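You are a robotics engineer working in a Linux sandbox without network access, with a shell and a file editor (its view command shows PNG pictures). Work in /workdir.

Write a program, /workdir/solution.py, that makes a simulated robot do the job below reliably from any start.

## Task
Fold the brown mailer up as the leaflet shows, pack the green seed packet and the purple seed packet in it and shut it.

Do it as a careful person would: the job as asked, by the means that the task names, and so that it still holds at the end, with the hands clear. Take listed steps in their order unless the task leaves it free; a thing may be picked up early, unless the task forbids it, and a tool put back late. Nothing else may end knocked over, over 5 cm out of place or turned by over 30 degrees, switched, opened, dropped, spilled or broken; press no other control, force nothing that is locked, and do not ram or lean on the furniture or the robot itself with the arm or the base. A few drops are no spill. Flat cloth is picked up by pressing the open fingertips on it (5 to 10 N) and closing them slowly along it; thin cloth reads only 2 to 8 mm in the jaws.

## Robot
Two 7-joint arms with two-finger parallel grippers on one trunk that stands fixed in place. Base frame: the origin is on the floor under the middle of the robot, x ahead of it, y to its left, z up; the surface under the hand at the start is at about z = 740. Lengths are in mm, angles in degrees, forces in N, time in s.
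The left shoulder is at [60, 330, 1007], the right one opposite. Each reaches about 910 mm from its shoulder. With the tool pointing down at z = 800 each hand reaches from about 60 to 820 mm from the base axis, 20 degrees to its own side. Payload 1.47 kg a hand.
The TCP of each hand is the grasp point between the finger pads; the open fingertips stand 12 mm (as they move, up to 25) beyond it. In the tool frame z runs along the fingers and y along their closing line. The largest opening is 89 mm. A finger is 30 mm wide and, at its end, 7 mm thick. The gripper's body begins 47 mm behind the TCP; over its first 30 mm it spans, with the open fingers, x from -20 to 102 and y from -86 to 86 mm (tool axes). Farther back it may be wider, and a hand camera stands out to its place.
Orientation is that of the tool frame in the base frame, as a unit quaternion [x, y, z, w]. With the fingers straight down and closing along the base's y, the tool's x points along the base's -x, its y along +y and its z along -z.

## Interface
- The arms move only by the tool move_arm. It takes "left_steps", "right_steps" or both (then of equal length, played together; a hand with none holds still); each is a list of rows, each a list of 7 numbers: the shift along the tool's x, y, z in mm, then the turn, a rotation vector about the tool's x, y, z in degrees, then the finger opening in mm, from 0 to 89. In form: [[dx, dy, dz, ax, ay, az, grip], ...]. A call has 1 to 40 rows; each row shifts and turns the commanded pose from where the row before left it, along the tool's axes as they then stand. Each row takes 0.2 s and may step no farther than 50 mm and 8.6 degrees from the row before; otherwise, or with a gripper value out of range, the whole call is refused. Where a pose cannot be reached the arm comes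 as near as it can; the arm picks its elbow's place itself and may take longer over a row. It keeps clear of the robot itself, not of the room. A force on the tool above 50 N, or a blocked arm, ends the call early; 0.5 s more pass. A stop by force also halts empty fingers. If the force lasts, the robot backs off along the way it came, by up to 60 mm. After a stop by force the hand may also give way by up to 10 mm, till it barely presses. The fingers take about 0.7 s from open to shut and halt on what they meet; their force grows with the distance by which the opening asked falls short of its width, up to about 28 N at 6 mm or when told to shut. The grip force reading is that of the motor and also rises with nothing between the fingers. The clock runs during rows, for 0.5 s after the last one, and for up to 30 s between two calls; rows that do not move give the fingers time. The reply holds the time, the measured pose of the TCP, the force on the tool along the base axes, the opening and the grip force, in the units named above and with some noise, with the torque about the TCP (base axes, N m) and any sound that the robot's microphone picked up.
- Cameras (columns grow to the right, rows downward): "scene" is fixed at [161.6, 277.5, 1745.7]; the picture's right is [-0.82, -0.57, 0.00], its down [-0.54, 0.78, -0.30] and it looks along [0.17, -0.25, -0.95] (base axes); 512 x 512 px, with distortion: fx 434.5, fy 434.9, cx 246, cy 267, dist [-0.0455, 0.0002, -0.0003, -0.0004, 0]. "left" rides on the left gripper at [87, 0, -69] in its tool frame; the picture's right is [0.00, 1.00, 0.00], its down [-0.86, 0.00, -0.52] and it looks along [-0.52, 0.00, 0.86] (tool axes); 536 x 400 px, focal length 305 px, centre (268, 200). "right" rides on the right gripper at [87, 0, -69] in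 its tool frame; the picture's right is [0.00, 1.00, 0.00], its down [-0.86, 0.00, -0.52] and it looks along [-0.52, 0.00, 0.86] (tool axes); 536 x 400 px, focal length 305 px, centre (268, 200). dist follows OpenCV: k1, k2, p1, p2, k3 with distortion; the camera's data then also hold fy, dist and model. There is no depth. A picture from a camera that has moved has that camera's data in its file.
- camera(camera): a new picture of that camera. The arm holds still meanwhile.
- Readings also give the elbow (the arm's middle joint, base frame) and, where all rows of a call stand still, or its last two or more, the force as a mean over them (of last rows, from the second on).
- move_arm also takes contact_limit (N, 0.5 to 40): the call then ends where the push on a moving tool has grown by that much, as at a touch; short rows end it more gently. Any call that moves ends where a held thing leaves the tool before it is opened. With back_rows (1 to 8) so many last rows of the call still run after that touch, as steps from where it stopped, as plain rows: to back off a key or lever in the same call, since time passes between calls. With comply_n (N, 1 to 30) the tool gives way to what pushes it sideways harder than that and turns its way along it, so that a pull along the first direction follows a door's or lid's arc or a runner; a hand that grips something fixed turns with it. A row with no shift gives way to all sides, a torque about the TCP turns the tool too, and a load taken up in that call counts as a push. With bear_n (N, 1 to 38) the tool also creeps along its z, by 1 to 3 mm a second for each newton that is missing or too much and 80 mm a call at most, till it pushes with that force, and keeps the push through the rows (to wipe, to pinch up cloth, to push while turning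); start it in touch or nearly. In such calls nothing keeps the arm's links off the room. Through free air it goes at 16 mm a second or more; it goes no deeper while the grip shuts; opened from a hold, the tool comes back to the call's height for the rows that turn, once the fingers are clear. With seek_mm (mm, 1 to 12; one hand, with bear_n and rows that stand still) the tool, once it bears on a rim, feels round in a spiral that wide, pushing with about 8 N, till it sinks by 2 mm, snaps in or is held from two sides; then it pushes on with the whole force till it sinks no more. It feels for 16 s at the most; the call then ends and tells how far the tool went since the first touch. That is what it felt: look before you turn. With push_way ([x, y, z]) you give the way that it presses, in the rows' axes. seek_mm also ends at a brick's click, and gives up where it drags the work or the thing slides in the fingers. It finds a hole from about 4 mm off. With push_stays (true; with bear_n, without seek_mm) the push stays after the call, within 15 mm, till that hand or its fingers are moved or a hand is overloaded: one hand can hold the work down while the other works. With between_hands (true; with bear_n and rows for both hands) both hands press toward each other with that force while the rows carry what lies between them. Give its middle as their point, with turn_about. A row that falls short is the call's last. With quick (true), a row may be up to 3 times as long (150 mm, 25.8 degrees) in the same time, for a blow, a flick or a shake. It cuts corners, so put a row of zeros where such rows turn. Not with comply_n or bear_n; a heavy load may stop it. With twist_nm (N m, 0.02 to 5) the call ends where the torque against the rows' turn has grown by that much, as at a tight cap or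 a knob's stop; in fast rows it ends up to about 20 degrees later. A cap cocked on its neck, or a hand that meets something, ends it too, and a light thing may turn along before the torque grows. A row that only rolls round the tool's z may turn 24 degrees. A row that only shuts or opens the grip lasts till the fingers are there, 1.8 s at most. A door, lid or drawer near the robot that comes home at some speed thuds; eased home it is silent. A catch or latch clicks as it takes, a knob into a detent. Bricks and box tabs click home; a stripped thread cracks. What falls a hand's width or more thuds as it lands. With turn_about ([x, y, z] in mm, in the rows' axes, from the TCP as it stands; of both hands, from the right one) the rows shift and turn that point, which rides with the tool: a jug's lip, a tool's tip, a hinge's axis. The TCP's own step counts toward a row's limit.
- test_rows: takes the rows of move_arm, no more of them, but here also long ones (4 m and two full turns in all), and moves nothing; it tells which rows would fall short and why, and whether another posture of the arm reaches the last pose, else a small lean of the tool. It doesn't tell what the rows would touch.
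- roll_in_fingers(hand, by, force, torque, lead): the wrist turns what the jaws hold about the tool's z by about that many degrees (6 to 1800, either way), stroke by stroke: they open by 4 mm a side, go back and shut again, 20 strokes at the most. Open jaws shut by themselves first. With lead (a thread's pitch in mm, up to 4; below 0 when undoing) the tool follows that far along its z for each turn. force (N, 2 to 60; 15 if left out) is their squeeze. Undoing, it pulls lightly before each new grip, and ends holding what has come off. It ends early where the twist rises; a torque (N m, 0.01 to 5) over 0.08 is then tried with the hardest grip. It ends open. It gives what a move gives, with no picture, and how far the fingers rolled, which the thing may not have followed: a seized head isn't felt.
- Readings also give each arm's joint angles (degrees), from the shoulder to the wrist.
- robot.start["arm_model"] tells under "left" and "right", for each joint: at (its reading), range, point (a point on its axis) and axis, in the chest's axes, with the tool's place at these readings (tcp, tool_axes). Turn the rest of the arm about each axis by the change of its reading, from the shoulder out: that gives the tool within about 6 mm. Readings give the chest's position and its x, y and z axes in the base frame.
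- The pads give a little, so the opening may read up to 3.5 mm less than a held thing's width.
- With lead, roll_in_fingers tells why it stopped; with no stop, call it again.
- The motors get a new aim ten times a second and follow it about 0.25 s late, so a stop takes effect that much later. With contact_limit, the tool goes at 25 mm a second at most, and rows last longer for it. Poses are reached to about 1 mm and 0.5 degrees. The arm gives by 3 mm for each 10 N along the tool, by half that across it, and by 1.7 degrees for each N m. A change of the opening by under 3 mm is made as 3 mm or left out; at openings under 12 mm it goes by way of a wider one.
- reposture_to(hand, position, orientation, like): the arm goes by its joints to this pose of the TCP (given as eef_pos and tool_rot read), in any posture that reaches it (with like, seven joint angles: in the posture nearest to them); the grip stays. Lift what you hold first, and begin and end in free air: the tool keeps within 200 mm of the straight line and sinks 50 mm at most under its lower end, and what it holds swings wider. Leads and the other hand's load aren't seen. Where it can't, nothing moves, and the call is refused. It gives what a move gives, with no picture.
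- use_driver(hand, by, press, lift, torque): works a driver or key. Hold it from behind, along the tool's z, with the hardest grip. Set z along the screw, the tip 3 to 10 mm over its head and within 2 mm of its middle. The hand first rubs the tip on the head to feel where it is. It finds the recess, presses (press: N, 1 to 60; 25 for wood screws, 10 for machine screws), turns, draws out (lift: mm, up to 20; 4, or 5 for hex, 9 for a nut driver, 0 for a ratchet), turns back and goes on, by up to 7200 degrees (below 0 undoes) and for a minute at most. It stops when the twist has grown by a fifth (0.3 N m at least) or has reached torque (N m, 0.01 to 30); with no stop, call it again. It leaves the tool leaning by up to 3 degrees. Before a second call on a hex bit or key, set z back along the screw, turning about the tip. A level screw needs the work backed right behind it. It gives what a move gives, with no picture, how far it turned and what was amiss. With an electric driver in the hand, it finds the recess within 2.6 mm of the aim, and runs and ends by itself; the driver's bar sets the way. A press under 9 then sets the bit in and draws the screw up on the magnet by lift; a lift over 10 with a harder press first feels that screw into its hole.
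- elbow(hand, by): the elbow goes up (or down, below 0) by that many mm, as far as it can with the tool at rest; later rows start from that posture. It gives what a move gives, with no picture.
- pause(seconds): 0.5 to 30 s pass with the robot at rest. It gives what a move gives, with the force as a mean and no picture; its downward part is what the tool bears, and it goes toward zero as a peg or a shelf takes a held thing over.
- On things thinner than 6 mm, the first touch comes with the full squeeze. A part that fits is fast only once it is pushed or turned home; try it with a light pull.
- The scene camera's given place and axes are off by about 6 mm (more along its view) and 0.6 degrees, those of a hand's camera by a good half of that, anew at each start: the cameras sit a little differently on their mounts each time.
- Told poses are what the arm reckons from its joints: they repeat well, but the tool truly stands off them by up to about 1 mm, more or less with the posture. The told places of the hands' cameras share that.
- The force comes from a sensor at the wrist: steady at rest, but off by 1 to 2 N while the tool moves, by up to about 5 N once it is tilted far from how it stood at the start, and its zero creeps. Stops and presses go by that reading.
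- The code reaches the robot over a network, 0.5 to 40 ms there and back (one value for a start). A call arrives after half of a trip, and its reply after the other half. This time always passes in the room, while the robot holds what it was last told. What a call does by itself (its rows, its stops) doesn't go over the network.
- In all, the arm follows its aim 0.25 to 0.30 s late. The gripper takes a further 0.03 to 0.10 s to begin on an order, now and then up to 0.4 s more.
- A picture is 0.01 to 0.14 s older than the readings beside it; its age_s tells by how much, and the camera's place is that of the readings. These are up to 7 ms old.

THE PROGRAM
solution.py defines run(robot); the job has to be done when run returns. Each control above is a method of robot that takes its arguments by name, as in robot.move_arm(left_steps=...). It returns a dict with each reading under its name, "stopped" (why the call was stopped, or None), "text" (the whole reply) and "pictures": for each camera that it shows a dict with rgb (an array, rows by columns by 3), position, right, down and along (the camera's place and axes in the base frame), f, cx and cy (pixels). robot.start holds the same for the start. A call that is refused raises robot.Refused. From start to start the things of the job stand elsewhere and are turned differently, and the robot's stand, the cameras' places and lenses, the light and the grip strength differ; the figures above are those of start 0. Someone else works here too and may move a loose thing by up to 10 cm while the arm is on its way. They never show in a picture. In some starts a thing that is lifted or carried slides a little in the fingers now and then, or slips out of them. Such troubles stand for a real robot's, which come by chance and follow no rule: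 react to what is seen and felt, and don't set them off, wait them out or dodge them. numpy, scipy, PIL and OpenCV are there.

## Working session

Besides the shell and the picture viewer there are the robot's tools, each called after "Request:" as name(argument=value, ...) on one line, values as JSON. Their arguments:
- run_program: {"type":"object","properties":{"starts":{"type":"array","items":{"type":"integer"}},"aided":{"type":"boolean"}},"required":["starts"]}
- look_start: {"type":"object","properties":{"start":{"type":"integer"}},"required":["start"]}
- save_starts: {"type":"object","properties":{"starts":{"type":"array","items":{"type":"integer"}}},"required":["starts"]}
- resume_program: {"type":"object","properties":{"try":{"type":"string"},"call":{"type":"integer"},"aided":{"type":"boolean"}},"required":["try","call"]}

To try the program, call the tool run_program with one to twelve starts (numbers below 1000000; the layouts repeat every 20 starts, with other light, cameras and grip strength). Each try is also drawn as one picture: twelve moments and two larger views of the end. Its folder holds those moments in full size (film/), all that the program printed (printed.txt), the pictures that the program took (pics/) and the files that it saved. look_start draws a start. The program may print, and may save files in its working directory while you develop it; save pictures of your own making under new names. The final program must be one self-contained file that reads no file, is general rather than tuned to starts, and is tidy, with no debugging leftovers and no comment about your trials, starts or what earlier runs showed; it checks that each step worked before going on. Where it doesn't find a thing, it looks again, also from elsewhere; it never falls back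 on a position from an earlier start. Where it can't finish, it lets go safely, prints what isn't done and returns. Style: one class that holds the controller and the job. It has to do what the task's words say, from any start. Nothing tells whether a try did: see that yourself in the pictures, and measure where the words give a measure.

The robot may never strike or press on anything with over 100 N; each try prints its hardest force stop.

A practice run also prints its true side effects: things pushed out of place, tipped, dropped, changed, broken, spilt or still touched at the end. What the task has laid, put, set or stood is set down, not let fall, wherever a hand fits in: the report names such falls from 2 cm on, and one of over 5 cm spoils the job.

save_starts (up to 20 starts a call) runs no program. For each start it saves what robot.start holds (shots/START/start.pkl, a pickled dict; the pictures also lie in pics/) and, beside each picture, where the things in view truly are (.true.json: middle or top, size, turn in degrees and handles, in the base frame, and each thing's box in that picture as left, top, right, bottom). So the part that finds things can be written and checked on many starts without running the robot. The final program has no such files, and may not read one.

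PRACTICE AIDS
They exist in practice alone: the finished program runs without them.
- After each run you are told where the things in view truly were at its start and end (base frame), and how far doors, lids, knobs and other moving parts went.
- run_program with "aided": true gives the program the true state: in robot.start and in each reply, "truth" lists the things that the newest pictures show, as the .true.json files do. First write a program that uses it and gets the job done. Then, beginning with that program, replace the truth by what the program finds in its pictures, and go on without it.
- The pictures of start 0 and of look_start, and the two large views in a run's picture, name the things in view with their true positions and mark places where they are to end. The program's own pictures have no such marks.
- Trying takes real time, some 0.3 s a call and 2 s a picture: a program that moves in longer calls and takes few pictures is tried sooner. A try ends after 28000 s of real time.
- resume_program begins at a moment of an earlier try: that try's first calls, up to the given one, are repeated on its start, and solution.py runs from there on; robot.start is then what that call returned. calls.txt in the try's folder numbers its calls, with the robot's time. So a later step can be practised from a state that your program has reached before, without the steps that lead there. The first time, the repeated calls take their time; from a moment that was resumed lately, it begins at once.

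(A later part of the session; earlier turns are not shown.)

```bash
cd /workdir && cat src/c_motion.py
```

```text
class Packer:
    """The controller and the job. A step that doesn't work out raises RuntimeError."""

    def __init__(self, robot):
        self.robot = robot
        self.reading = robot.start
        self.arms = {hand: self.read_arm(hand) for hand in SIGN}
        self.aim = {hand: self.measured(hand) for hand in SIGN}
        self.zero = {hand: np.zeros(3) for hand in SIGN}
        self.duty = dict.fromkeys(SIGN)
        self.load = dict.fromkeys(SIGN)
        self.seated = np.zeros(2)
        self.clicked = False
        self.white = {hand: np.ones(3) for hand in SIGN}
        self.mount = {hand: np.zeros(6) for hand in SIGN}
        self.table = 740.0
        self.blocked = np.ones(MAP_POINTS.shape[:2], bool)
        self.support = ~self.blocked
        self.heights = np.full(self.blocked.shape, 120.0)
        self.place = None
        self.angles = dict.fromkeys(NAMES, 0.0)
        self.packets = {}
        self.packed = []
        self.done = set()
        self.locked = {side + ' rim' for side in SIGN}
        self.shunned = []

    # ------------------------------------------------------------------------- kinematics

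    def read_arm(self, hand):
        model = self.robot.start['arm_model'][hand]
        chest, axes = vec(*self.robot.start['chest position']), np.array(self.robot.start['chest axes'])
        return dict(at=vec(*model['at']), range=np.array(model['range']),
                    point=np.array(model['point']) @ axes + chest, axis=unit(np.array(model['axis']) @ axes),
                    tcp=vec(*model['tcp']) @ axes + chest, tool=(np.array(model['tool_axes']) @ axes).T)

    def forward(self, hand, joints):
        """TCPs, tool axes, and points and directions of the joints' axes, for rows of joint angles."""
        arm = self.arms[hand]
        rotation, shift = np.tile(np.eye(3), (len(joints), 1, 1)), np.zeros((len(joints), 3))
        points, axes = [], []
        for point, axis, angle in zip(arm['point'], arm['axis'], (joints - arm['at']).T):
            points.append(rotation @ point + shift)
            axes.append(rotation @ axis)
            rotation = rotation @ turn(axis, angle)
            shift = points[-1] - rotation @ point
        return rotation @ arm['tcp'] + shift, rotation @ arm['tool'], np.stack(points, 1), np.stack(axes, 1)

    def solve(self, hand, positions, tools):
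        """Joint angles with the elbow up for rows of tool poses, and the degrees they have to spare."""
        arm = self.arms[hand]
        joints = np.tile(vec(0, 0, 0, 110, 0, 70, 0), (len(positions), 1))
        joints[:, 0] = bearing(positions - 250 * tools[:, :, 2] - arm['point'][0]) * np.sign(arm['axis'][0, 2])
        _, now, _, axes = self.forward(hand, joints)
        joints[:, 6] = np.degrees(np.arctan2(dot(np.cross(now[:, :, 0], tools[:, :, 0]), axes[:, 6]),
                                             dot(now[:, :, 0], tools[:, :, 0])))
        used = [0, 1, 3, 4, 5, 6]
        for _ in range(16):
            tcp, now, points, axes = self.forward(hand, joints)
            miss = np.c_[(positions - tcp) / 300, Rotation.from_matrix(tools @ now.transpose(0, 2, 1)).as_rotvec()]
            slopes = np.concatenate([np.cross(axes, tcp[:, None] - points) / 300, axes], 2)[:, used]
            change = np.degrees(np.linalg.solve(slopes @ slopes.transpose(0, 2, 1) + 1e-3 * np.eye(6),
                                                slopes @ miss[..., None])[..., 0])
            joints[:, used] += change * np.minimum(1, 20 / (np.abs(change).max(1, keepdims=True) + 1e-9))
        joints[:, 6] = wrap(joints[:, 6])
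        # The elbow must not come straight, nor the wrist in line with the forearm.
        low = np.maximum(arm['range'][:, 0], (-180, -180, -180, 22, -180, 5, -180))
        spare = np.minimum(joints - low, arm['range'][:, 1] - joints).min(1)
        wrist_out = np.linalg.norm((points[:, 4:] - arm['point'][0])[..., :2], axis=-1).min(1)
        sound = (np.linalg.norm(miss, axis=1) < 0.01) & (wrist_out > 150) & (points[:, 4:, 0].min(1) > 60)
        return joints, np.where(sound, spare, -1)

    def posture(self, hand, pose):
        return self.solve(hand, pose[0][None], pose[1][None])[0][0]

    def spare(self, hand, poses):
        return self.solve(hand, np.array([p[0] for p in poses]), np.array([p[1] for p in poses]))[1]

    def joints(self, hand):
        return vec(*self.reading[hand + '_joint angles'])

    def links(self, hand, joints):
        """Points along the forearm, at the flange and the elbow, and along the upper arm, for rows of joint angles."""
        _, _, points, axes = self.forward(hand, joints)
        shoulder, _, upper, elbow, wrist, _, flange = np.split(points, 7, axis=1)
        up = axes[:, 4:5] * np.sign(dot(axes[:, 4:5], elbow - wrist))[..., None]
        return np.concatenate([wrist + np.arange(0, 301, 60)[:, None] * up, flange, elbow,
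                               shoulder + vec(0.3, 0.65, 1)[:, None] * (upper - shoulder)], 1)

    # ----------------------------------------------------------------------------- moving

    def call(self, control, **arguments):
        """Calls a control of the robot, and keeps its readings and what it has heard."""
        reply = getattr(self.robot, control)(**arguments)
        self.clicked |= 'click' in reply['text']
        if 'left_eef_pos' in reply:
            self.reading = reply
        return reply

    def measured(self, hand):
        return (vec(*self.reading[hand + '_eef_pos']), Rotation.from_quat(self.reading[hand + '_tool_rot']).as_matrix(),
                float(np.clip(self.reading[hand + '_width'], 0, 89)))

    def world(self, pose, place=None):
        x, y, yaw = self.place if place is None else place
        return moved(swung(pose, np.zeros(3), turn(Z, yaw)), (x, y, self.table))

    def local(self, pose):
        x, y, yaw = self.place
        return swung(moved(pose, -vec(x, y, self.table)), np.zeros(3), turn(Z, -yaw))

    def tare(self, hand):
        self.zero[hand] = vec(*self.reading[hand + '_wrist_force'])

    def force(self, hand):
        """The force on a hand since it was tared, in the mailer's axes."""
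        return turn(Z, -self.place[2]) @ (vec(*self.reading[hand + '_wrist_force']) - self.zero[hand])

    def move(self, paths, step=30, sweep=8, rest=0, limit=None):
        """Leads hands together through base-frame poses. False if a push of limit N ended it."""
        ends = {hand: [self.aim[hand]] for hand in paths}
        for goals in zip(*paths.values()):
            count = max(steps_between(way[-1], goal, step, sweep) for way, goal in zip(ends.values(), goals))
            for way, goal in zip(ends.values(), goals):
                way += between(way[-1], goal, count)
        ends = {hand: way[1:] + way[-1:] * rest for hand, way in ends.items()}
        options = {} if limit is None else {'contact_limit': limit}
        while any(ends.values()):
            rows = {hand + '_steps': rows_through([self.aim[hand]] + way[:40]) for hand, way in ends.items()}
            self.call('move_arm', **rows, **options)
            why = self.reading['stopped'] or ('out of reach' in self.reading['text'] and 'a pose is out of reach')
            row = re.search(r'row (\d+)', why or '')
            played = int(row.group(1)) if row else 40
            self.aim.update({hand: way[:played][-1] for hand, way in ends.items()})
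            if why:
                rest_of_way = {hand: way[played - 1:] or way[-1:] for hand, way in ends.items()}
                return not self.after_stop(why, paths, limit) and self.move(rest_of_way, step, sweep, 0, limit)
            ends = {hand: way[40:] for hand, way in ends.items()}
        return True

    def after_stop(self, why, moving, limit):
        """A stop takes the push off both hands: renews the holder's. True if it was a touch."""
        meant = dict(self.aim)
        self.aim = {hand: opened(self.measured(hand), meant[hand][2]) for hand in SIGN}
        touch = bool(limit) and 'changed' in why
        if 'held thing left' in why:
            if any(self.load[hand] for hand in moving):
                raise RuntimeError('the packet slipped out of the fingers')
            if any(self.duty[hand] == 'pinch' and self.reading[hand + '_width'] < 1.2 for hand in moving):
                raise RuntimeError('the front wall slipped out of the fingers')
        elif not touch:
            if 'reach' in why or 'blocked' in why:
                self.shun_place()
            raise RuntimeError(why)
        for hand in SIGN:
            if self.duty[hand] and hand not in moving:
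                self.move({hand: [meant[hand]]})
        return touch

    def shun_place(self):
        """The next try of this step is to have the mailer stand elsewhere."""
        if self.place is not None:
            self.shunned.append(self.place)

    def go(self, hand, poses, **options):
        """Leads a hand through mailer-frame poses."""
        return self.move({hand: [self.world(pose) for pose in poses]}, **options)

    def ease(self, hand, poses, limit=12, **options):
        """The same, where nothing should resist."""
        if not self.go(hand, poses, limit=limit, **options):
            raise RuntimeError(f'the {hand} hand met something in its way')

    def nudge(self, hand, shift, **options):
        return self.go(hand, [moved(self.local(self.aim[hand]), shift)], **options)

    def set_grip(self, hand, opening):
        self.move({hand: [opened(self.aim[hand], opening)]}, rest=3)
        return self.reading[hand + '_width']

    def bear(self, hand, push, level=True):
        """Creeps until the hand presses down with that force; with level, without a side force."""
        give = vec(0.15 * level, 0.15 * level, 0.28)
        for _ in range(8):
            miss = push * Z - self.force(hand)
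            if abs(miss[2]) < max(1, 0.15 * push) and np.abs(miss * give).max() < 0.7:
                return
            self.nudge(hand, np.clip(-give * miss, -4, 4))
        if self.force(hand)[2] < 0.25 * push:
            raise RuntimeError(f'the {hand} hand found nothing to press on')

    def clearances(self, hand, poses):
        """For each base-frame pose: the room to the mailer, the other hand, its arm and the table."""
        other = OTHER[hand]
        mailer = np.zeros((1, 3)) if self.place is None else mailer_points(self.shape())
        fellow, links = hand_boxes(self.aim[other]), self.links(other, self.joints(other)[None])[0]
        joints, spare = self.solve(hand, np.array([p[0] for p in poses]), np.array([p[1] for p in poses]))
        heights = self.with_packets(self.heights)
        for pose, own_links, degrees in zip(poses, self.links(hand, joints), spare):
            boxes = hand_boxes(pose)
            if self.load[hand]:
                held = (pose[0] + 17 * pose[1][:, 2], PACKET / 2, pose[1] @ turn(Y, 15))
                boxes = [np.concatenate([part, [extra]]) for part, extra in zip(boxes, held)]
            skin = box_points(boxes)
            yield vec(box_distances(boxes, mailer).min(), box_distances(boxes, box_points(fellow)).min(),
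                      arm_room(boxes, own_links, fellow, links) if degrees > 0 else UNREACHABLE,
                      (skin[:, 2] - self.table - map_value(heights, skin)).min())

    def detours(self, hand, start, goal, free, thorough):
        """Ways to try: (pose after the start, pose before the goal, least height, bulge between them)."""
        homeward = unit((self.arms[hand]['point'][0] - (start[0] + goal[0]) / 2) * (0.3, 1, 0))
        if not thorough:
            if self.load[hand]:
                for height, aside in grid((0, 110), (0, 50, -50, 100, -100, 150, -150)):
                    yield start, goal, height, aside * unit(np.cross(goal[0] - start[0], Z))
            for back, height, aside in ((0, 0, 0), (0, 110, 0), (0, 180, 0), (70, 0, 0), (70, 180, 0), (0, 260, 0),
                                        (0, 180, 110), (70, 260, 0), (70, 180, 110), (0, 260, 110), (70, 260, 110)):
                out, into = (moved(p, -back * (p[0][2] < self.table + 180) * p[1][:, 2]) for p in (start, goal))
                yield out, into, height, aside * homeward
            return
        chance = np.random.default_rng(0)
        shifts = chance.uniform((-150, -150, 0), (150, 150, 120), (30, 3))
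        outs, intos = ([end] + [moved(end, shift) for shift in shifts if free([end, moved(end, shift)])]
                       for end in (start, goal))
        for _ in range(80):
            yield (outs[chance.integers(len(outs))], intos[chance.integers(len(intos))],
                   chance.choice((0, 0, 180, 260, 320)), chance.uniform(0, 150) * homeward + chance.uniform(0, 60) * Z)

    def reaches(self, hand, way):
        """Whether the arm, as it stands, can follow these base-frame poses."""
        rows = rows_through([self.aim[hand]] + way)
        return 'fall short' not in self.call('test_rows', **{hand + '_steps': rows})['text']

    def route(self, hand, goal, thorough=False):
        """A free way to a base-frame pose, or None. The wrist turns as its joints allow."""
        start, first = self.aim[hand], self.joints(hand)
        last, spare = self.solve(hand, goal[0][None], goal[1][None])
        at_start, at_goal = self.clearances(hand, [start, goal])
        if spare[0] < 3 or (at_goal[:3] < (0, 0, 12)).any():
            return None

        def free(way):
            # A hand that starts or ends in a tight spot may be as close on its way out or in.
            poses = [p for a, b in zip(way, way[1:]) for p in between(a, b, steps_between(a, b, 25, 15))]
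            if self.load[hand] and not thorough and not map_value(self.support, np.array([p[0] for p in poses])).all():
                return False
            for pose, room in zip(poses, self.clearances(hand, poses)):
                allowed = [ends - 3 + 0.15 * np.linalg.norm(pose[0] - end[0])
                           for ends, end in ((at_start, start), (at_goal, goal))]
                if (room < np.minimum(14, np.minimum(*allowed))).any():
                    return False
            return True

        shares = np.linspace(0, 1, 11)
        tools = self.forward(hand, first + shares[:, None] * (last - first))[1]
        tools = [start[1], *Rotation.from_matrix(tools[1:-1]).as_matrix(), goal[1]]
        for out, into, height, bulge in self.detours(hand, start, goal, free, thorough):
            a, b = (p + max(0, self.table + height - p[2]) * Z for p in (out[0], into[0]))
            way = [(a + k * (b - a) + min(1, 4 * k, 4 - 4 * k) * bulge, tool, goal[2] if k else start[2])
                   for k, tool in zip(shares, tools)]
            way = [start, out, *way, into, goal]
            if free(way):
                way = [pose for before, pose in zip(way, way[1:])
                       if np.linalg.norm(pose[0] - before[0]) > 0.1 or pose[1] is not before[1]] or [goal]
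                if self.reaches(hand, way):
                    return way
        return None

    def travel(self, hand, *goals):
        """Takes a hand through free air to the first of the base-frame poses that it can get to."""
        self.let_go(hand)
        for thorough in (False, False, True):
            way = next(filter(None, (self.route(hand, goal, thorough) for goal in goals)), None)
            if way:
                self.move({hand: way}, step=25 if self.load[hand] else 45, sweep=8.5, rest=1)
                self.straighten(hand, way[-1])
                self.aim[hand] = opened(self.measured(hand), way[-1][2])
                return
            if not self.duty[OTHER[hand]]:
                self.withdraw(OTHER[hand])
        self.shun_place()
        raise RuntimeError(f'the {hand} hand finds no free way')

    def straighten(self, hand, pose):
        """Takes the arm by its joints to a pose in free air, unless its elbow is up there already."""
        position, axes, _ = pose
        joints = self.posture(hand, pose)
        if np.abs(joints - self.joints(hand)).max() > 30 and not self.load[hand]:
            with suppress(self.robot.Refused):
                self.call('reposture_to', hand=hand, position=position.tolist(), like=joints.tolist(),
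                          orientation=Rotation.from_matrix(axes).as_quat().tolist())
                self.aim[hand] = opened(pose, self.aim[hand][2])

    def home(self, hand):
        s = SIGN[hand]
        aside = 420 if self.place is None else max(420, s * self.place[1] + 280)
        return vec(330, aside * s, self.table + 330), down(0), self.aim[hand][2]

    def withdraw(self, hand):
        """Takes an idle hand up and out of the way."""
        goal = self.home(hand)
        if np.linalg.norm(self.aim[hand][0] - goal[0]) > 5:
            way = self.route(hand, goal) or self.route(hand, goal, thorough=True)
            self.move({hand: way or []}, step=45, sweep=8.5)

    def draw_out(self, hand):
        """Draws a hand back and up; if a joint is at its limit, the wrist turns away from that meanwhile."""
        position, axes, opening = self.aim[hand]
        joints = self.joints(hand) + vec(0, 0.15, 0.3)[:, None] * (self.posture(hand, self.home(hand)) - self.joints(hand))
        goals = [(position + 35 * Z - 50 * axes[:, 2], tool, opening) for tool in self.forward(hand, joints)[1]]
        self.move({hand: [next((goal for goal in goals if self.reaches(hand, [goal])), goals[-1])]}, step=12)

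    def unwind(self, hand):
        """Takes an arm whose elbow has swung round up and home."""
        if np.abs(self.posture(hand, self.aim[hand]) - self.joints(hand)).max() > 30:
            for _ in range(3):
                if self.aim[hand][0][2] < self.table + 270:
                    self.draw_out(hand)
            self.straighten(hand, self.home(hand))

    def back_off(self):
        """Lets go of everything and draws both hands out of the work, for a fresh try."""
        for hand in sorted(SIGN, key=lambda h: self.duty[h] is not None):
            try:
                self.aim[hand] = opened(self.measured(hand), self.aim[hand][2])
                if self.load[hand] and self.reading[hand + '_width'] > 10:
                    self.move({hand: [moved(self.aim[hand], (self.table - self.aim[hand][0][2]) * Z)]}, limit=4)
                    self.set_grip(hand, 62)
                elif self.aim[hand][2] < 10 and self.reading[hand + '_width'] > 1.5:
                    self.set_grip(hand, self.reading[hand + '_width'] + 18)
                self.packets.pop(self.load[hand], None)
                self.load[hand] = self.duty[hand] = None
                if self.aim[hand][0][2] < self.table + 200:
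                    self.draw_out(hand)
                self.unwind(hand)
            except (RuntimeError, self.robot.Refused) as trouble:
                print(f'backing off: {trouble}')
            self.load[hand] = self.duty[hand] = None
```

```bash
cd /workdir && cat src/b_poses.py; cat dev/x8.py; cat dev/mk3.py
```

```text
# ------------------------------------------------------------------------------ hand poses

def down(azimuth):
    """Tool axes with the fingers straight down and the camera on the side of the azimuth."""
    return turn(Z, azimuth) @ np.diag([1.0, -1.0, -1.0])


def lean(azimuth, tilt):
    """Rotation that leans the hand's body toward the azimuth."""
    return turn((-sind(azimuth), cosd(azimuth), 0), tilt)


def tips_at(point, axes, opening=0, toward=None, out=0):
    """Pose with the middle of the fingertips at a point.

    With toward, it is the tip of the finger that lies that way, out mm behind its pad.
    """
    aside = 0 if toward is None else (opening / 2 + out) * np.sign(axes[:, 1] @ toward)
    return vec(*point) - axes @ vec(0, aside, reach(opening)), axes, opening


def lowest_tip(pose):
    """The middle of the lowest edge of the fingertips."""
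    position, axes, opening = pose
    corners = position + grid((-15, 15), (-opening / 2 - 5, opening / 2 + 5), [reach(opening)]) @ axes.T
    return corners[corners[:, 2] < corners[:, 2].min() + 2].mean(0)


def pressing(point, axes, opening):
    return vec(*point) - lowest_tip((np.zeros(3), axes, opening)), axes, opening


def moved(pose, shift):
    return pose[0] + shift, pose[1], pose[2]


def opened(pose, opening):
    return pose[0], pose[1], opening


def swung(pose, pivot, rotation):
    return pivot + rotation @ (pose[0] - pivot), rotation @ pose[1], pose[2]


def looking(eye, target, azimuth, opening=0):
    """Pose whose camera looks from eye at target, the picture's top toward the azimuth."""
    along = unit(vec(*target) - eye)
    right = unit(np.cross(along, (cosd(azimuth), sind(azimuth), 0)))
    axes = np.array([right, np.cross(along, right), along]).T @ CAMERA_AXES
    return vec(*eye) - axes @ CAMERA_AT, axes, opening


# Poses in the mailer frame. s is +1 for the left hand or side and -1 for the right.

BASE_HOLD = pressing((42, 0, CARD), lean(0, 41) @ down(0), 89)
FRONT_HINGE = vec(-49, 0, CARD / 2)
FRONT_RETREAT = vec(-35, 0, 45)


def wall_pinch(s, full=False, winged=False):
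    """In a full box the fingers stay above the packets; beside a folded wing, in the middle."""
    v, tilt = (0, 5) if winged else (40, 15)
    return tips_at((-49, v * s, 47 if full else 28), lean(90 * s, tilt) @ down(90 * s))


def slide_hold(s):
    return pressing((0, 105 * s, CARD), down(0), 0)


def back_hold(s):
    return pressing((84, 45 * s, CARD), lean(90 * s, 20) @ lean(0, 25) @ down(0), 0)


def side_hold(s):
    return pressing((0, 172 * s, CARD), lean(90 * s, 12) @ down(90 * s), 60)


def rim_hold(s):
    return tips_at((-5, 86.5 * s, 62), lean(90 * s, 20) @ down(90 * s), 60)


def front_bite(s):
    """One pad against the edge of the flat front wall."""
    return tips_at((-109, 30 * s, 0), lean(180, 2.5) @ down(-90 * s), 89, -X)


def edge_raised(bite, angle):
    """The bite with the front wall lifted; the hand leans back, away from the one that holds."""
    edge = bite[0] - vec(44.5, 0, reach(89))
    return moved(swung(bite, edge, lean(180, angle / 5)), (60 - 60 * cosd(angle), 0, 60 * sind(angle) + 1))


def front_push(s, angle):
    """One finger driving the front wall over: first by its edge, then on its face."""
    axes = lean(180, 20) @ down(-90 * s)
    along, under = vec(-cosd(angle), 0, sind(angle)), vec(-sind(angle), 0, -cosd(angle))
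    hinge = FRONT_HINGE + Y * np.interp(angle, (60, 120), (30 * s, 0))
    if angle < 70:
        return tips_at(hinge + 60 * along + CARD / 2 * under + 12 * axes[:, 2], axes, 50, -X)
    return tips_at(hinge + 47 * along + CARD / 2 * under, axes, 24, -X)


def base_raised(pinch, angle):
    """The pinch on the front wall, with the base swung up about the back wall's crease."""
    shift = 98 * vec(1 - cosd(angle), 0, sind(angle))
    return moved(swung(pinch, FRONT_HINGE, turn(Y, 0.4 * angle)), shift)


def back_push(s, angle):
    """Shut fingers driving the back wall over: by the wing while the lid is in the way."""
    axes = lean(0, 20) @ down(90 * s)
    along, under = vec(cosd(angle), 0, sind(angle)), vec(sind(angle), 0, -cosd(angle))
    hinge = vec(49, s * np.interp(angle, (110, 130), (95, 0)), CARD / 2) + CARD / 2 * under
    if angle < 72:
        return tips_at(hinge + 143 * along + 20 * axes[:, 2], axes, 0, -X, 12)
    radius = np.interp(angle, (110, 135), (123, 47))
    return tips_at(hinge + radius * along, axes, 0, -X, np.interp(angle, (72, 110), (12, 6)))


def back_entry(s, angle):
    """The way in under the wing."""
    return [moved(back_push(s, angle), shift) for shift in ((14, 55 * s, 10), (14, 0, 0))]


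def back_retreat(s):
    return [moved(back_push(s, 135), shift) for shift in ((0, 0, 0), (50, 20 * s, 20), (105, 60 * s, 45))]


def back_righting(s):
    """From above, behind the wing, and on till the back wall stands upright."""
    behind = moved(back_push(s, 72), 14 * X)
    return [moved(behind, 50 * Z), behind, back_push(s, 85), back_push(s, 104)]


def flap_follower(angle, radius):
    """Where a fingertip 30 mm wide is while it swings a flap about an upright crease.

    Returns its distances in from the panel that bears the flap and out from the crease.
    """
    corner = -15 if angle <= 90 else 15
    return (radius * sind(angle) - CARD / 2 * cosd(angle) + corner,
            radius * cosd(angle) + CARD / 2 * sind(angle))


def ear_push(s, end, angle):
    """end is -1 for the front ear and +1 for the back ear."""
    inward, out = flap_follower(angle, 34 if angle <= 90 else np.interp(angle, (135, 155), (20, 30)))
    return tips_at((end * (49 - inward), s * (79.2 + out), 10), lean(90 * s, 45) @ down(180))


def ear_entry(s, end, angle):
    return moved(ear_push(s, end, angle), (0, 25 * s, 70))


def wing_push(s, angle, lid):
    inward, out = flap_follower(angle, 34)
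    give = -5 * cosd(angle) * (angle > 15) - 40 * sind(lid)
    return tips_at((49 - inward + give, s * (70.4 + out), 102), lean(90 * s, 55) @ down(180))


def side_pose(s, v, z, tilt, opening):
    """The tip of the inner finger at (v, z) in the cross-section of a side wall."""
    return tips_at((-16, s * v, z), lean(90 * s, tilt) @ down(180), opening, -s * Y, 3)


def tipped(pinch, s):
    """The pinch on the front wall, with the mailer tipped so that the side s is off the table."""
    return moved(swung(pinch, -78.5 * s * Y, turn(X, 10 * s)), 2 * Z)


def side_sweep(s):
    """Shut fingers go under the inner wall, stand the side up and tip the inner wall inward."""
    way = ((220, 26), (187, 26), (177, 48), (152.5, 80.5), (117, 99.5), (82, 97), (67, 89), (57.5, 82), (51.5, 74.5))
    return [side_pose(s, v, z, 45, 0) for v, z in way]


def side_backed(s, v, z, tilt):
    """The inner finger at (v, z), with the outer one against the upright wall."""
    room = 80.5 - v
    return side_pose(s, v, z, tilt, (room / cosd(tilt) if tilt > 0 else room * cosd(tilt) - (64 - z) * sind(tilt)) - 3)


def side_catch(s):
    """The open fingers stand the sprung side up again, the inner one passing over it."""
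    way = ((145, 71, 20, 60), (100, 72, 22, 60), (70, 72, 24, 60), (48, 70, 24, 60), (35, 70, 24, 52))
    return [side_pose(s, *point) for point in way] + [side_backed(s, 33, 68, 22)]


def rim_crease(s):
    """Pressed close to the rim, the side bends at the rim's outer crease alone."""
    way = ((40, 68, 22), (44, 64, 20), (45.5, 60, 17), (47, 56.5, 15), (48.5, 53, 14))
    return [side_backed(s, *point) for point in way]


def side_roll(s):
    """The inner finger rolls the inner wall down over the ears.

    It slides toward the rim meanwhile, as a fingertip that is dragged the other way curls up.
    """
    way = ((46, 63, 18), (27, 72, 22), (27.5, 58, 17), (33, 46.5, 11), (41, 38, 4), (51, 31, -3), (47, 21.5, -6),
           (52, 19.5, -6), (58, 19, -5), (63, 18, -4))
    return [side_backed(s, *point) for point in way]


def side_clamp(s):
    return [tips_at((-16, s * v, 18), lean(90 * s, tilt) @ down(180)) for v, tilt in ((73.5, -3.5), (75, 0))]


def over_rim(s):
    return [tips_at((-18, 74 * s, 94), down(azimuth * s)) for azimuth in (110, 90, 60, 140)]


def upright(angle):
    """Direction in the lid's cross-section, leaning from the vertical toward the front."""
    return vec(-sind(angle), 0, cosd(angle))


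LID_HINGE = vec(49, 0, 62.5)
LID_LENGTH = 94.5


def flap_pinch(s, lid, tilt, opening=0):
    point = LID_HINGE + LID_LENGTH * upright(lid) + 22 * upright(tilt) + 5 * s * Y
    return tips_at(point, lean(180, tilt) @ down(90 * s), opening)


def lid_push(lid):
    """Shut fingers behind the lid."""
    u, _, z = LID_HINGE + 80 * upright(lid) + CARD / 2 * upright(lid - 90)
    return tips_at((max(u, 50.5 - LID_LENGTH * sind(lid)) + 15.5, 0, z), down(0))


def lid_lift(lid, flap):
    """Shut fingers in front of the flap's end."""
    return tips_at(LID_HINGE + LID_LENGTH * upright(lid) + 53 * upright(lid + flap) - vec(15, 0, 20), down(0))


def tuck_grip(s, lid, flap, tilt, radius=35, slack=0):
    """One fingertip on the flap and the other on the lid, so that the opening sets the bend."""
    point = LID_HINGE + LID_LENGTH * upright(lid) + radius * upright(lid + flap) \
        + CARD / 2 * upright(lid + flap - 90)
    normal = upright(lid - 90)
    opening = (CARD / 2 - (point - LID_HINGE) @ normal) / (upright(tilt - 90) @ normal)
    point = point + slack / 2 * upright(tilt + 90) + 5 * s * Y
    return tips_at(point, lean(180, tilt) @ down(90 * s), min(89, opening + slack), -X)


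def tuck_way(s, lid=0):
    """The flap is bent past the square, so that its end comes down inside the front wall."""
    way = ((33, 76, -14), (37, 89, -5), (42, 102, 3), (47, 113, 10), (53, 117, 15), (59, 116, 18),
           (64, 112, 20, 32))
    return [tuck_grip(s, *point) for point in way if point[0] > min(lid, 50) - 3]


def lid_press(s, lid, radius, tilt, opening=75):
    """The back finger on the lid, the front finger clear of the front wall."""
    point = LID_HINGE + radius * upright(lid) + CARD / 2 * upright(lid - 90) + 5 * s * Y
    return tips_at(point, lean(180, tilt) @ down(90 * s), opening, X)


def lid_way(s):
    """The fingers open by degrees, or the lid would spring back before the hand follows it."""
    way = ((65, 53, 20, 49), (66, 53, 19.5, 54), (67, 53, 19, 59), (68, 53, 18, 64), (69, 54, 16, 69), (71, 56, 14),
           (76, 65, 7), (83, 75, 0), (87, 80, 0))
    return [lid_press(s, *point) for point in way]


def packet_grip(x, y, yaw, bottom, opening):
    """Fingers on the long sides of a packet; the hand leans toward its camera, clear of the lid."""
    position, axes, _ = tips_at((x, y, bottom + 7), lean(yaw, 15) @ down(yaw), PACKET[1])
    return position, axes, opening


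def needs(step, s):
    """What a step asks of the mailer's place, done by the hand on the side s.

    Returns that hand's strokes, each with the pose of the hand that holds meanwhile, and the
    points under which there has to be table.
    """
    pinch, base = wall_pinch(-s, step == 'wing'), [(-40, -60), (-40, 60), (45, -60), (45, 60)]
    wing = [moved(wing_push(s, 0, 0), (14, 40 * s, 10)), wing_push(s, 165, 0)]
    if step == 'front':
        push = [moved(front_bite(s), 70 * Z), front_bite(s)] + [front_push(s, a) for a in (15, 90, 150)]
        push.append(moved(front_push(s, 65), FRONT_RETREAT))
        return [(push, BASE_HOLD)], base + [(-120, 15 * s), (-120, 45 * s)]
    if step == 'back':
        swing = [base_raised(wall_pinch(s), a) for a in (0, 50, 100)]
        push = back_entry(s, 20) + [back_push(s, a) for a in (70, 110, 145)] + back_retreat(s)[1:]
        return ([(swing, back_hold(-s)), (swing[:1], side_hold(-s)), (push, side_hold(-s))],
                base + [(-35, -175 * s), (35, -175 * s)])
    if step == 'ears':
        return [([ear_entry(s, end, -50)] + [ear_push(s, end, a) for a in (-50, 0, 45, 165)], pinch)
                for end in (-1, 1)], base
    if step == 'side':
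        sweep = side_sweep(s)
        strokes = ([moved(sweep[0], 60 * Z), sweep[0], sweep[4], sweep[-1]],
                   side_catch(s)[::2] + side_roll(s)[2::3], back_righting(s)[::3])
        return [(sweep[:1], tipped(pinch, s))] + [(stroke, pinch) for stroke in strokes], base
    if step == 'wing':
        return [(wing, pinch)], base
    if step == 'lid':
        crease = [moved(flap_pinch(s, 0, 20, 56), (-17, 0, 47)), flap_pinch(s, 0, 0, 56), flap_pinch(s, -90, 30)]
        push = [moved(lid_push(-47), (14, 0, z)) for z in (70, 0)] + [lid_push(70)]
        tuck = [tuck_grip(s, 30, 62, -20), tuck_way(s)[-1], lid_way(s)[-1]]
        return [(stroke, rim_hold(-s)) for stroke in (wing, crease, push, tuck)], base
    if step == 'pack':
        way = [packet_grip(u, v, 180, z, 52) for u, v, z in ((0, 165 * s, 25), (-12, 0, 82), (0, 0, CARD))]
        return [(way, None)], base + [(-30, 190 * s)]
    return [], base


# ------------------------------------------------------------------------- map of the table

CELL = 5
MAP_CORNER = vec(0, -800)
MAP_POINTS = (grid(np.arange(200), np.arange(320)) * CELL + MAP_CORNER).reshape(200, 320, 2)


def map_value(image, points):
    cells = np.round((points[..., :2] - MAP_CORNER) / CELL).astype(int)
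    return image[np.clip(cells[..., 0], 0, image.shape[0] - 1), np.clip(cells[..., 1], 0, image.shape[1] - 1)]


def map_of(points):
    image = np.zeros(MAP_POINTS.shape[:2], np.uint8)
    cells = np.round((points[..., :2].reshape(-1, 2) - MAP_CORNER) / CELL).astype(int)
    image[tuple(np.clip(cells, 0, np.array(image.shape) - 1).T)] = 1
    return image > 0


def distance_to(mask):
    return CELL * cv2.distanceTransform(np.uint8(~mask), cv2.DIST_L2, 5)


def underside(points):
    """The lowest of the points over each square of a grid."""
    points = points[np.argsort(points[:, 2])]
    return points[np.unique(np.round(points[:, :2] / 8), axis=0, return_index=True)[1]]


def packet_points(place):
    return spread(grid(np.linspace(-40, 40, 17), np.linspace(-26, 26, 11), [PACKET[2]]), place)[0]

def truths(c):
    for cam in ('scene', 'right'):
        c.robot.camera(camera=cam); t = digest(c.robot.truth)
        if t['packets']:
            break
    return ' '.join(f"[{vec(*c.in_mailer(*p[:2]), p[2] - 740)} y{wrap(2 * (p[3] - c.place[2])) / 2:.0f} t{p[4]}]" for p in t['packets'] if np.abs(c.in_mailer(*p[:2])).max() < 260)

def exp(c, vs=(90, 75, 60, 45), yaw=0, finish=1):
    global print
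    loud = print
    print = lambda *a: (NOTES.append(' '.join(map(str, a))), None if str(a[0]).startswith(('  [', '    ')) else builtins.print(*a))
    lay_in, drag = Packer.lay_in, Packer.drag
    def dragging(c, hand, point, shift):
        drag(c, hand, point, shift)
        print(f'  drag {c.robot.n} {hand} at {c.in_mailer(*point[:2])} by {(turn(Z, -c.place[2]) @ shift)[:2]} ->', truths(c))
    Dev.drag = dragging
    for v, following in zip(vs, (*vs[1:], None)):
        if v is None:
            continue
        def faulty(c, hand):
            Dev.lay_in = lay_in
            s = SIGN[hand]
            c.travel(hand, c.world(packet_grip(-6, (v + 40) * s, 180 + yaw, 82, 44)))
            c.go(hand, [packet_grip(-6, (v + 15) * s, 180 + yaw, 82, 44), packet_grip(-6, (v - 10) * s, 180 + yaw, 82, 66)], step=25)
            c.call('pause', seconds=1)
            print(f'DROP {v} call {c.robot.n}:', truths(c))
            raise RuntimeError('injected')
        Dev.lay_in = faulty if v else lay_in
        if len(c.packed) == 2:
            break
        c.fails = -99
        if not Packer.perform(c, 'pack', c.pack):
            print('NOT RECOVERED', truths(c)); return
        print(f'packed {c.robot.n}', truths(c))
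        x, y, yaw_ = c.packets[c.packed[-1]]
        if following is None:
            continue
        if abs(wrap(2 * (yaw_ - c.place[2]))) > 30:
            print('lies across')
            if len(c.packed) == 2:
                break
            continue
        colour = c.packed.pop()
        grip = packet_grip(x, y, c.place[2] + 180 + wrap(2 * (yaw_ - c.place[2])) / 2, c.floor_at(x, y), 76)
        c.travel('right', moved(grip, 70 * Z)); c.move({'right': [grip]}, limit=6); c.load['right'] = colour; c.set_grip('right', 44)
        c.move({'right': [moved(c.aim['right'], 80 * Z)]})
        c.travel('right', c.world(packet_grip(0, -215, 180, 28, 44)))
        c.set_down('right', moved(c.aim['right'], -28 * Z), 0)
        c.packets[colour] = vec(*c.aim['right'][0][:2], c.place[2])
    if finish and len(c.packed) == 2:
        print('shut', Packer.perform(c, 'wing', c.fold_wing) and Packer.perform(c, 'shut', c.shut), truths(c), digest(c.robot.truth)['angles'].get('lid'))
"""mk3.py RUN CALL EXP [k=v ...]: the harness, its state as at CALL of RUN, running exp(c, **opts) of dev/EXP.py"""
import sys, glob, zlib, base64, pickle
run, call, exp = sys.argv[1], int(sys.argv[2]), sys.argv[3]
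o = {k: eval(v) for k, v in (a.split('=', 1) for a in sys.argv[4:])}
src = ''.join(open(f'/workdir/src/{n}.py').read() for n in ('a_geometry', 'b_poses', 'c_motion', 'd_vision', 'd2_finding', 'e_job'))
d = glob.glob(f'/workdir/runs/{run}*')[0]
states = [pickle.load(open(f, 'rb')) for f in glob.glob(d + '/state*.pkl')]
state = max((s for s in states if s['n'] <= call), key=lambda s: s['n'])
R = pickle.load(open(d + '/seen.pkl', 'rb')); before = [r for r in R if r['n'] <= call][-1]; after = [r for r in R if r['n'] > call]
state.update({k: before[k] for k in ('angles', 'packets', 'packed', 'load')}, place=(after[0] if after else before)['place'], n=call)
if before['truth']['angles']: state['angles'] = {**state['angles'], **before['truth']['angles']}
src += f"\nLAST = 99\nMAX_FAILS = 0\nPEEK = {o.pop('peek', None)!r}\nTESTROWS = 0\nSTATE = {base64.b64encode(zlib.compress(pickle.dumps(state))).decode()!r}\n" + open('/workdir/dev/tail.py').read()
src += open(f'/workdir/dev/{exp}.py').read() + f'''

def run(robot):
    global print
    c = Dev(Proxy(robot, 0))
    def step(attempt):
        c.aim = {{h: c.measured(h) for h in SIGN}}
        exp(c, **{o!r})
    c.steps = lambda: [('exp', step)] * 20
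    c.perform = lambda title, step: step(0)
    print = lambda *a: (NOTES.append(' '.join(map(str, a))), builtins.print(*a))
    c.job()
'''
open('/workdir/solution.py', 'w').write(src); compile(src, 's', 'exec')
```

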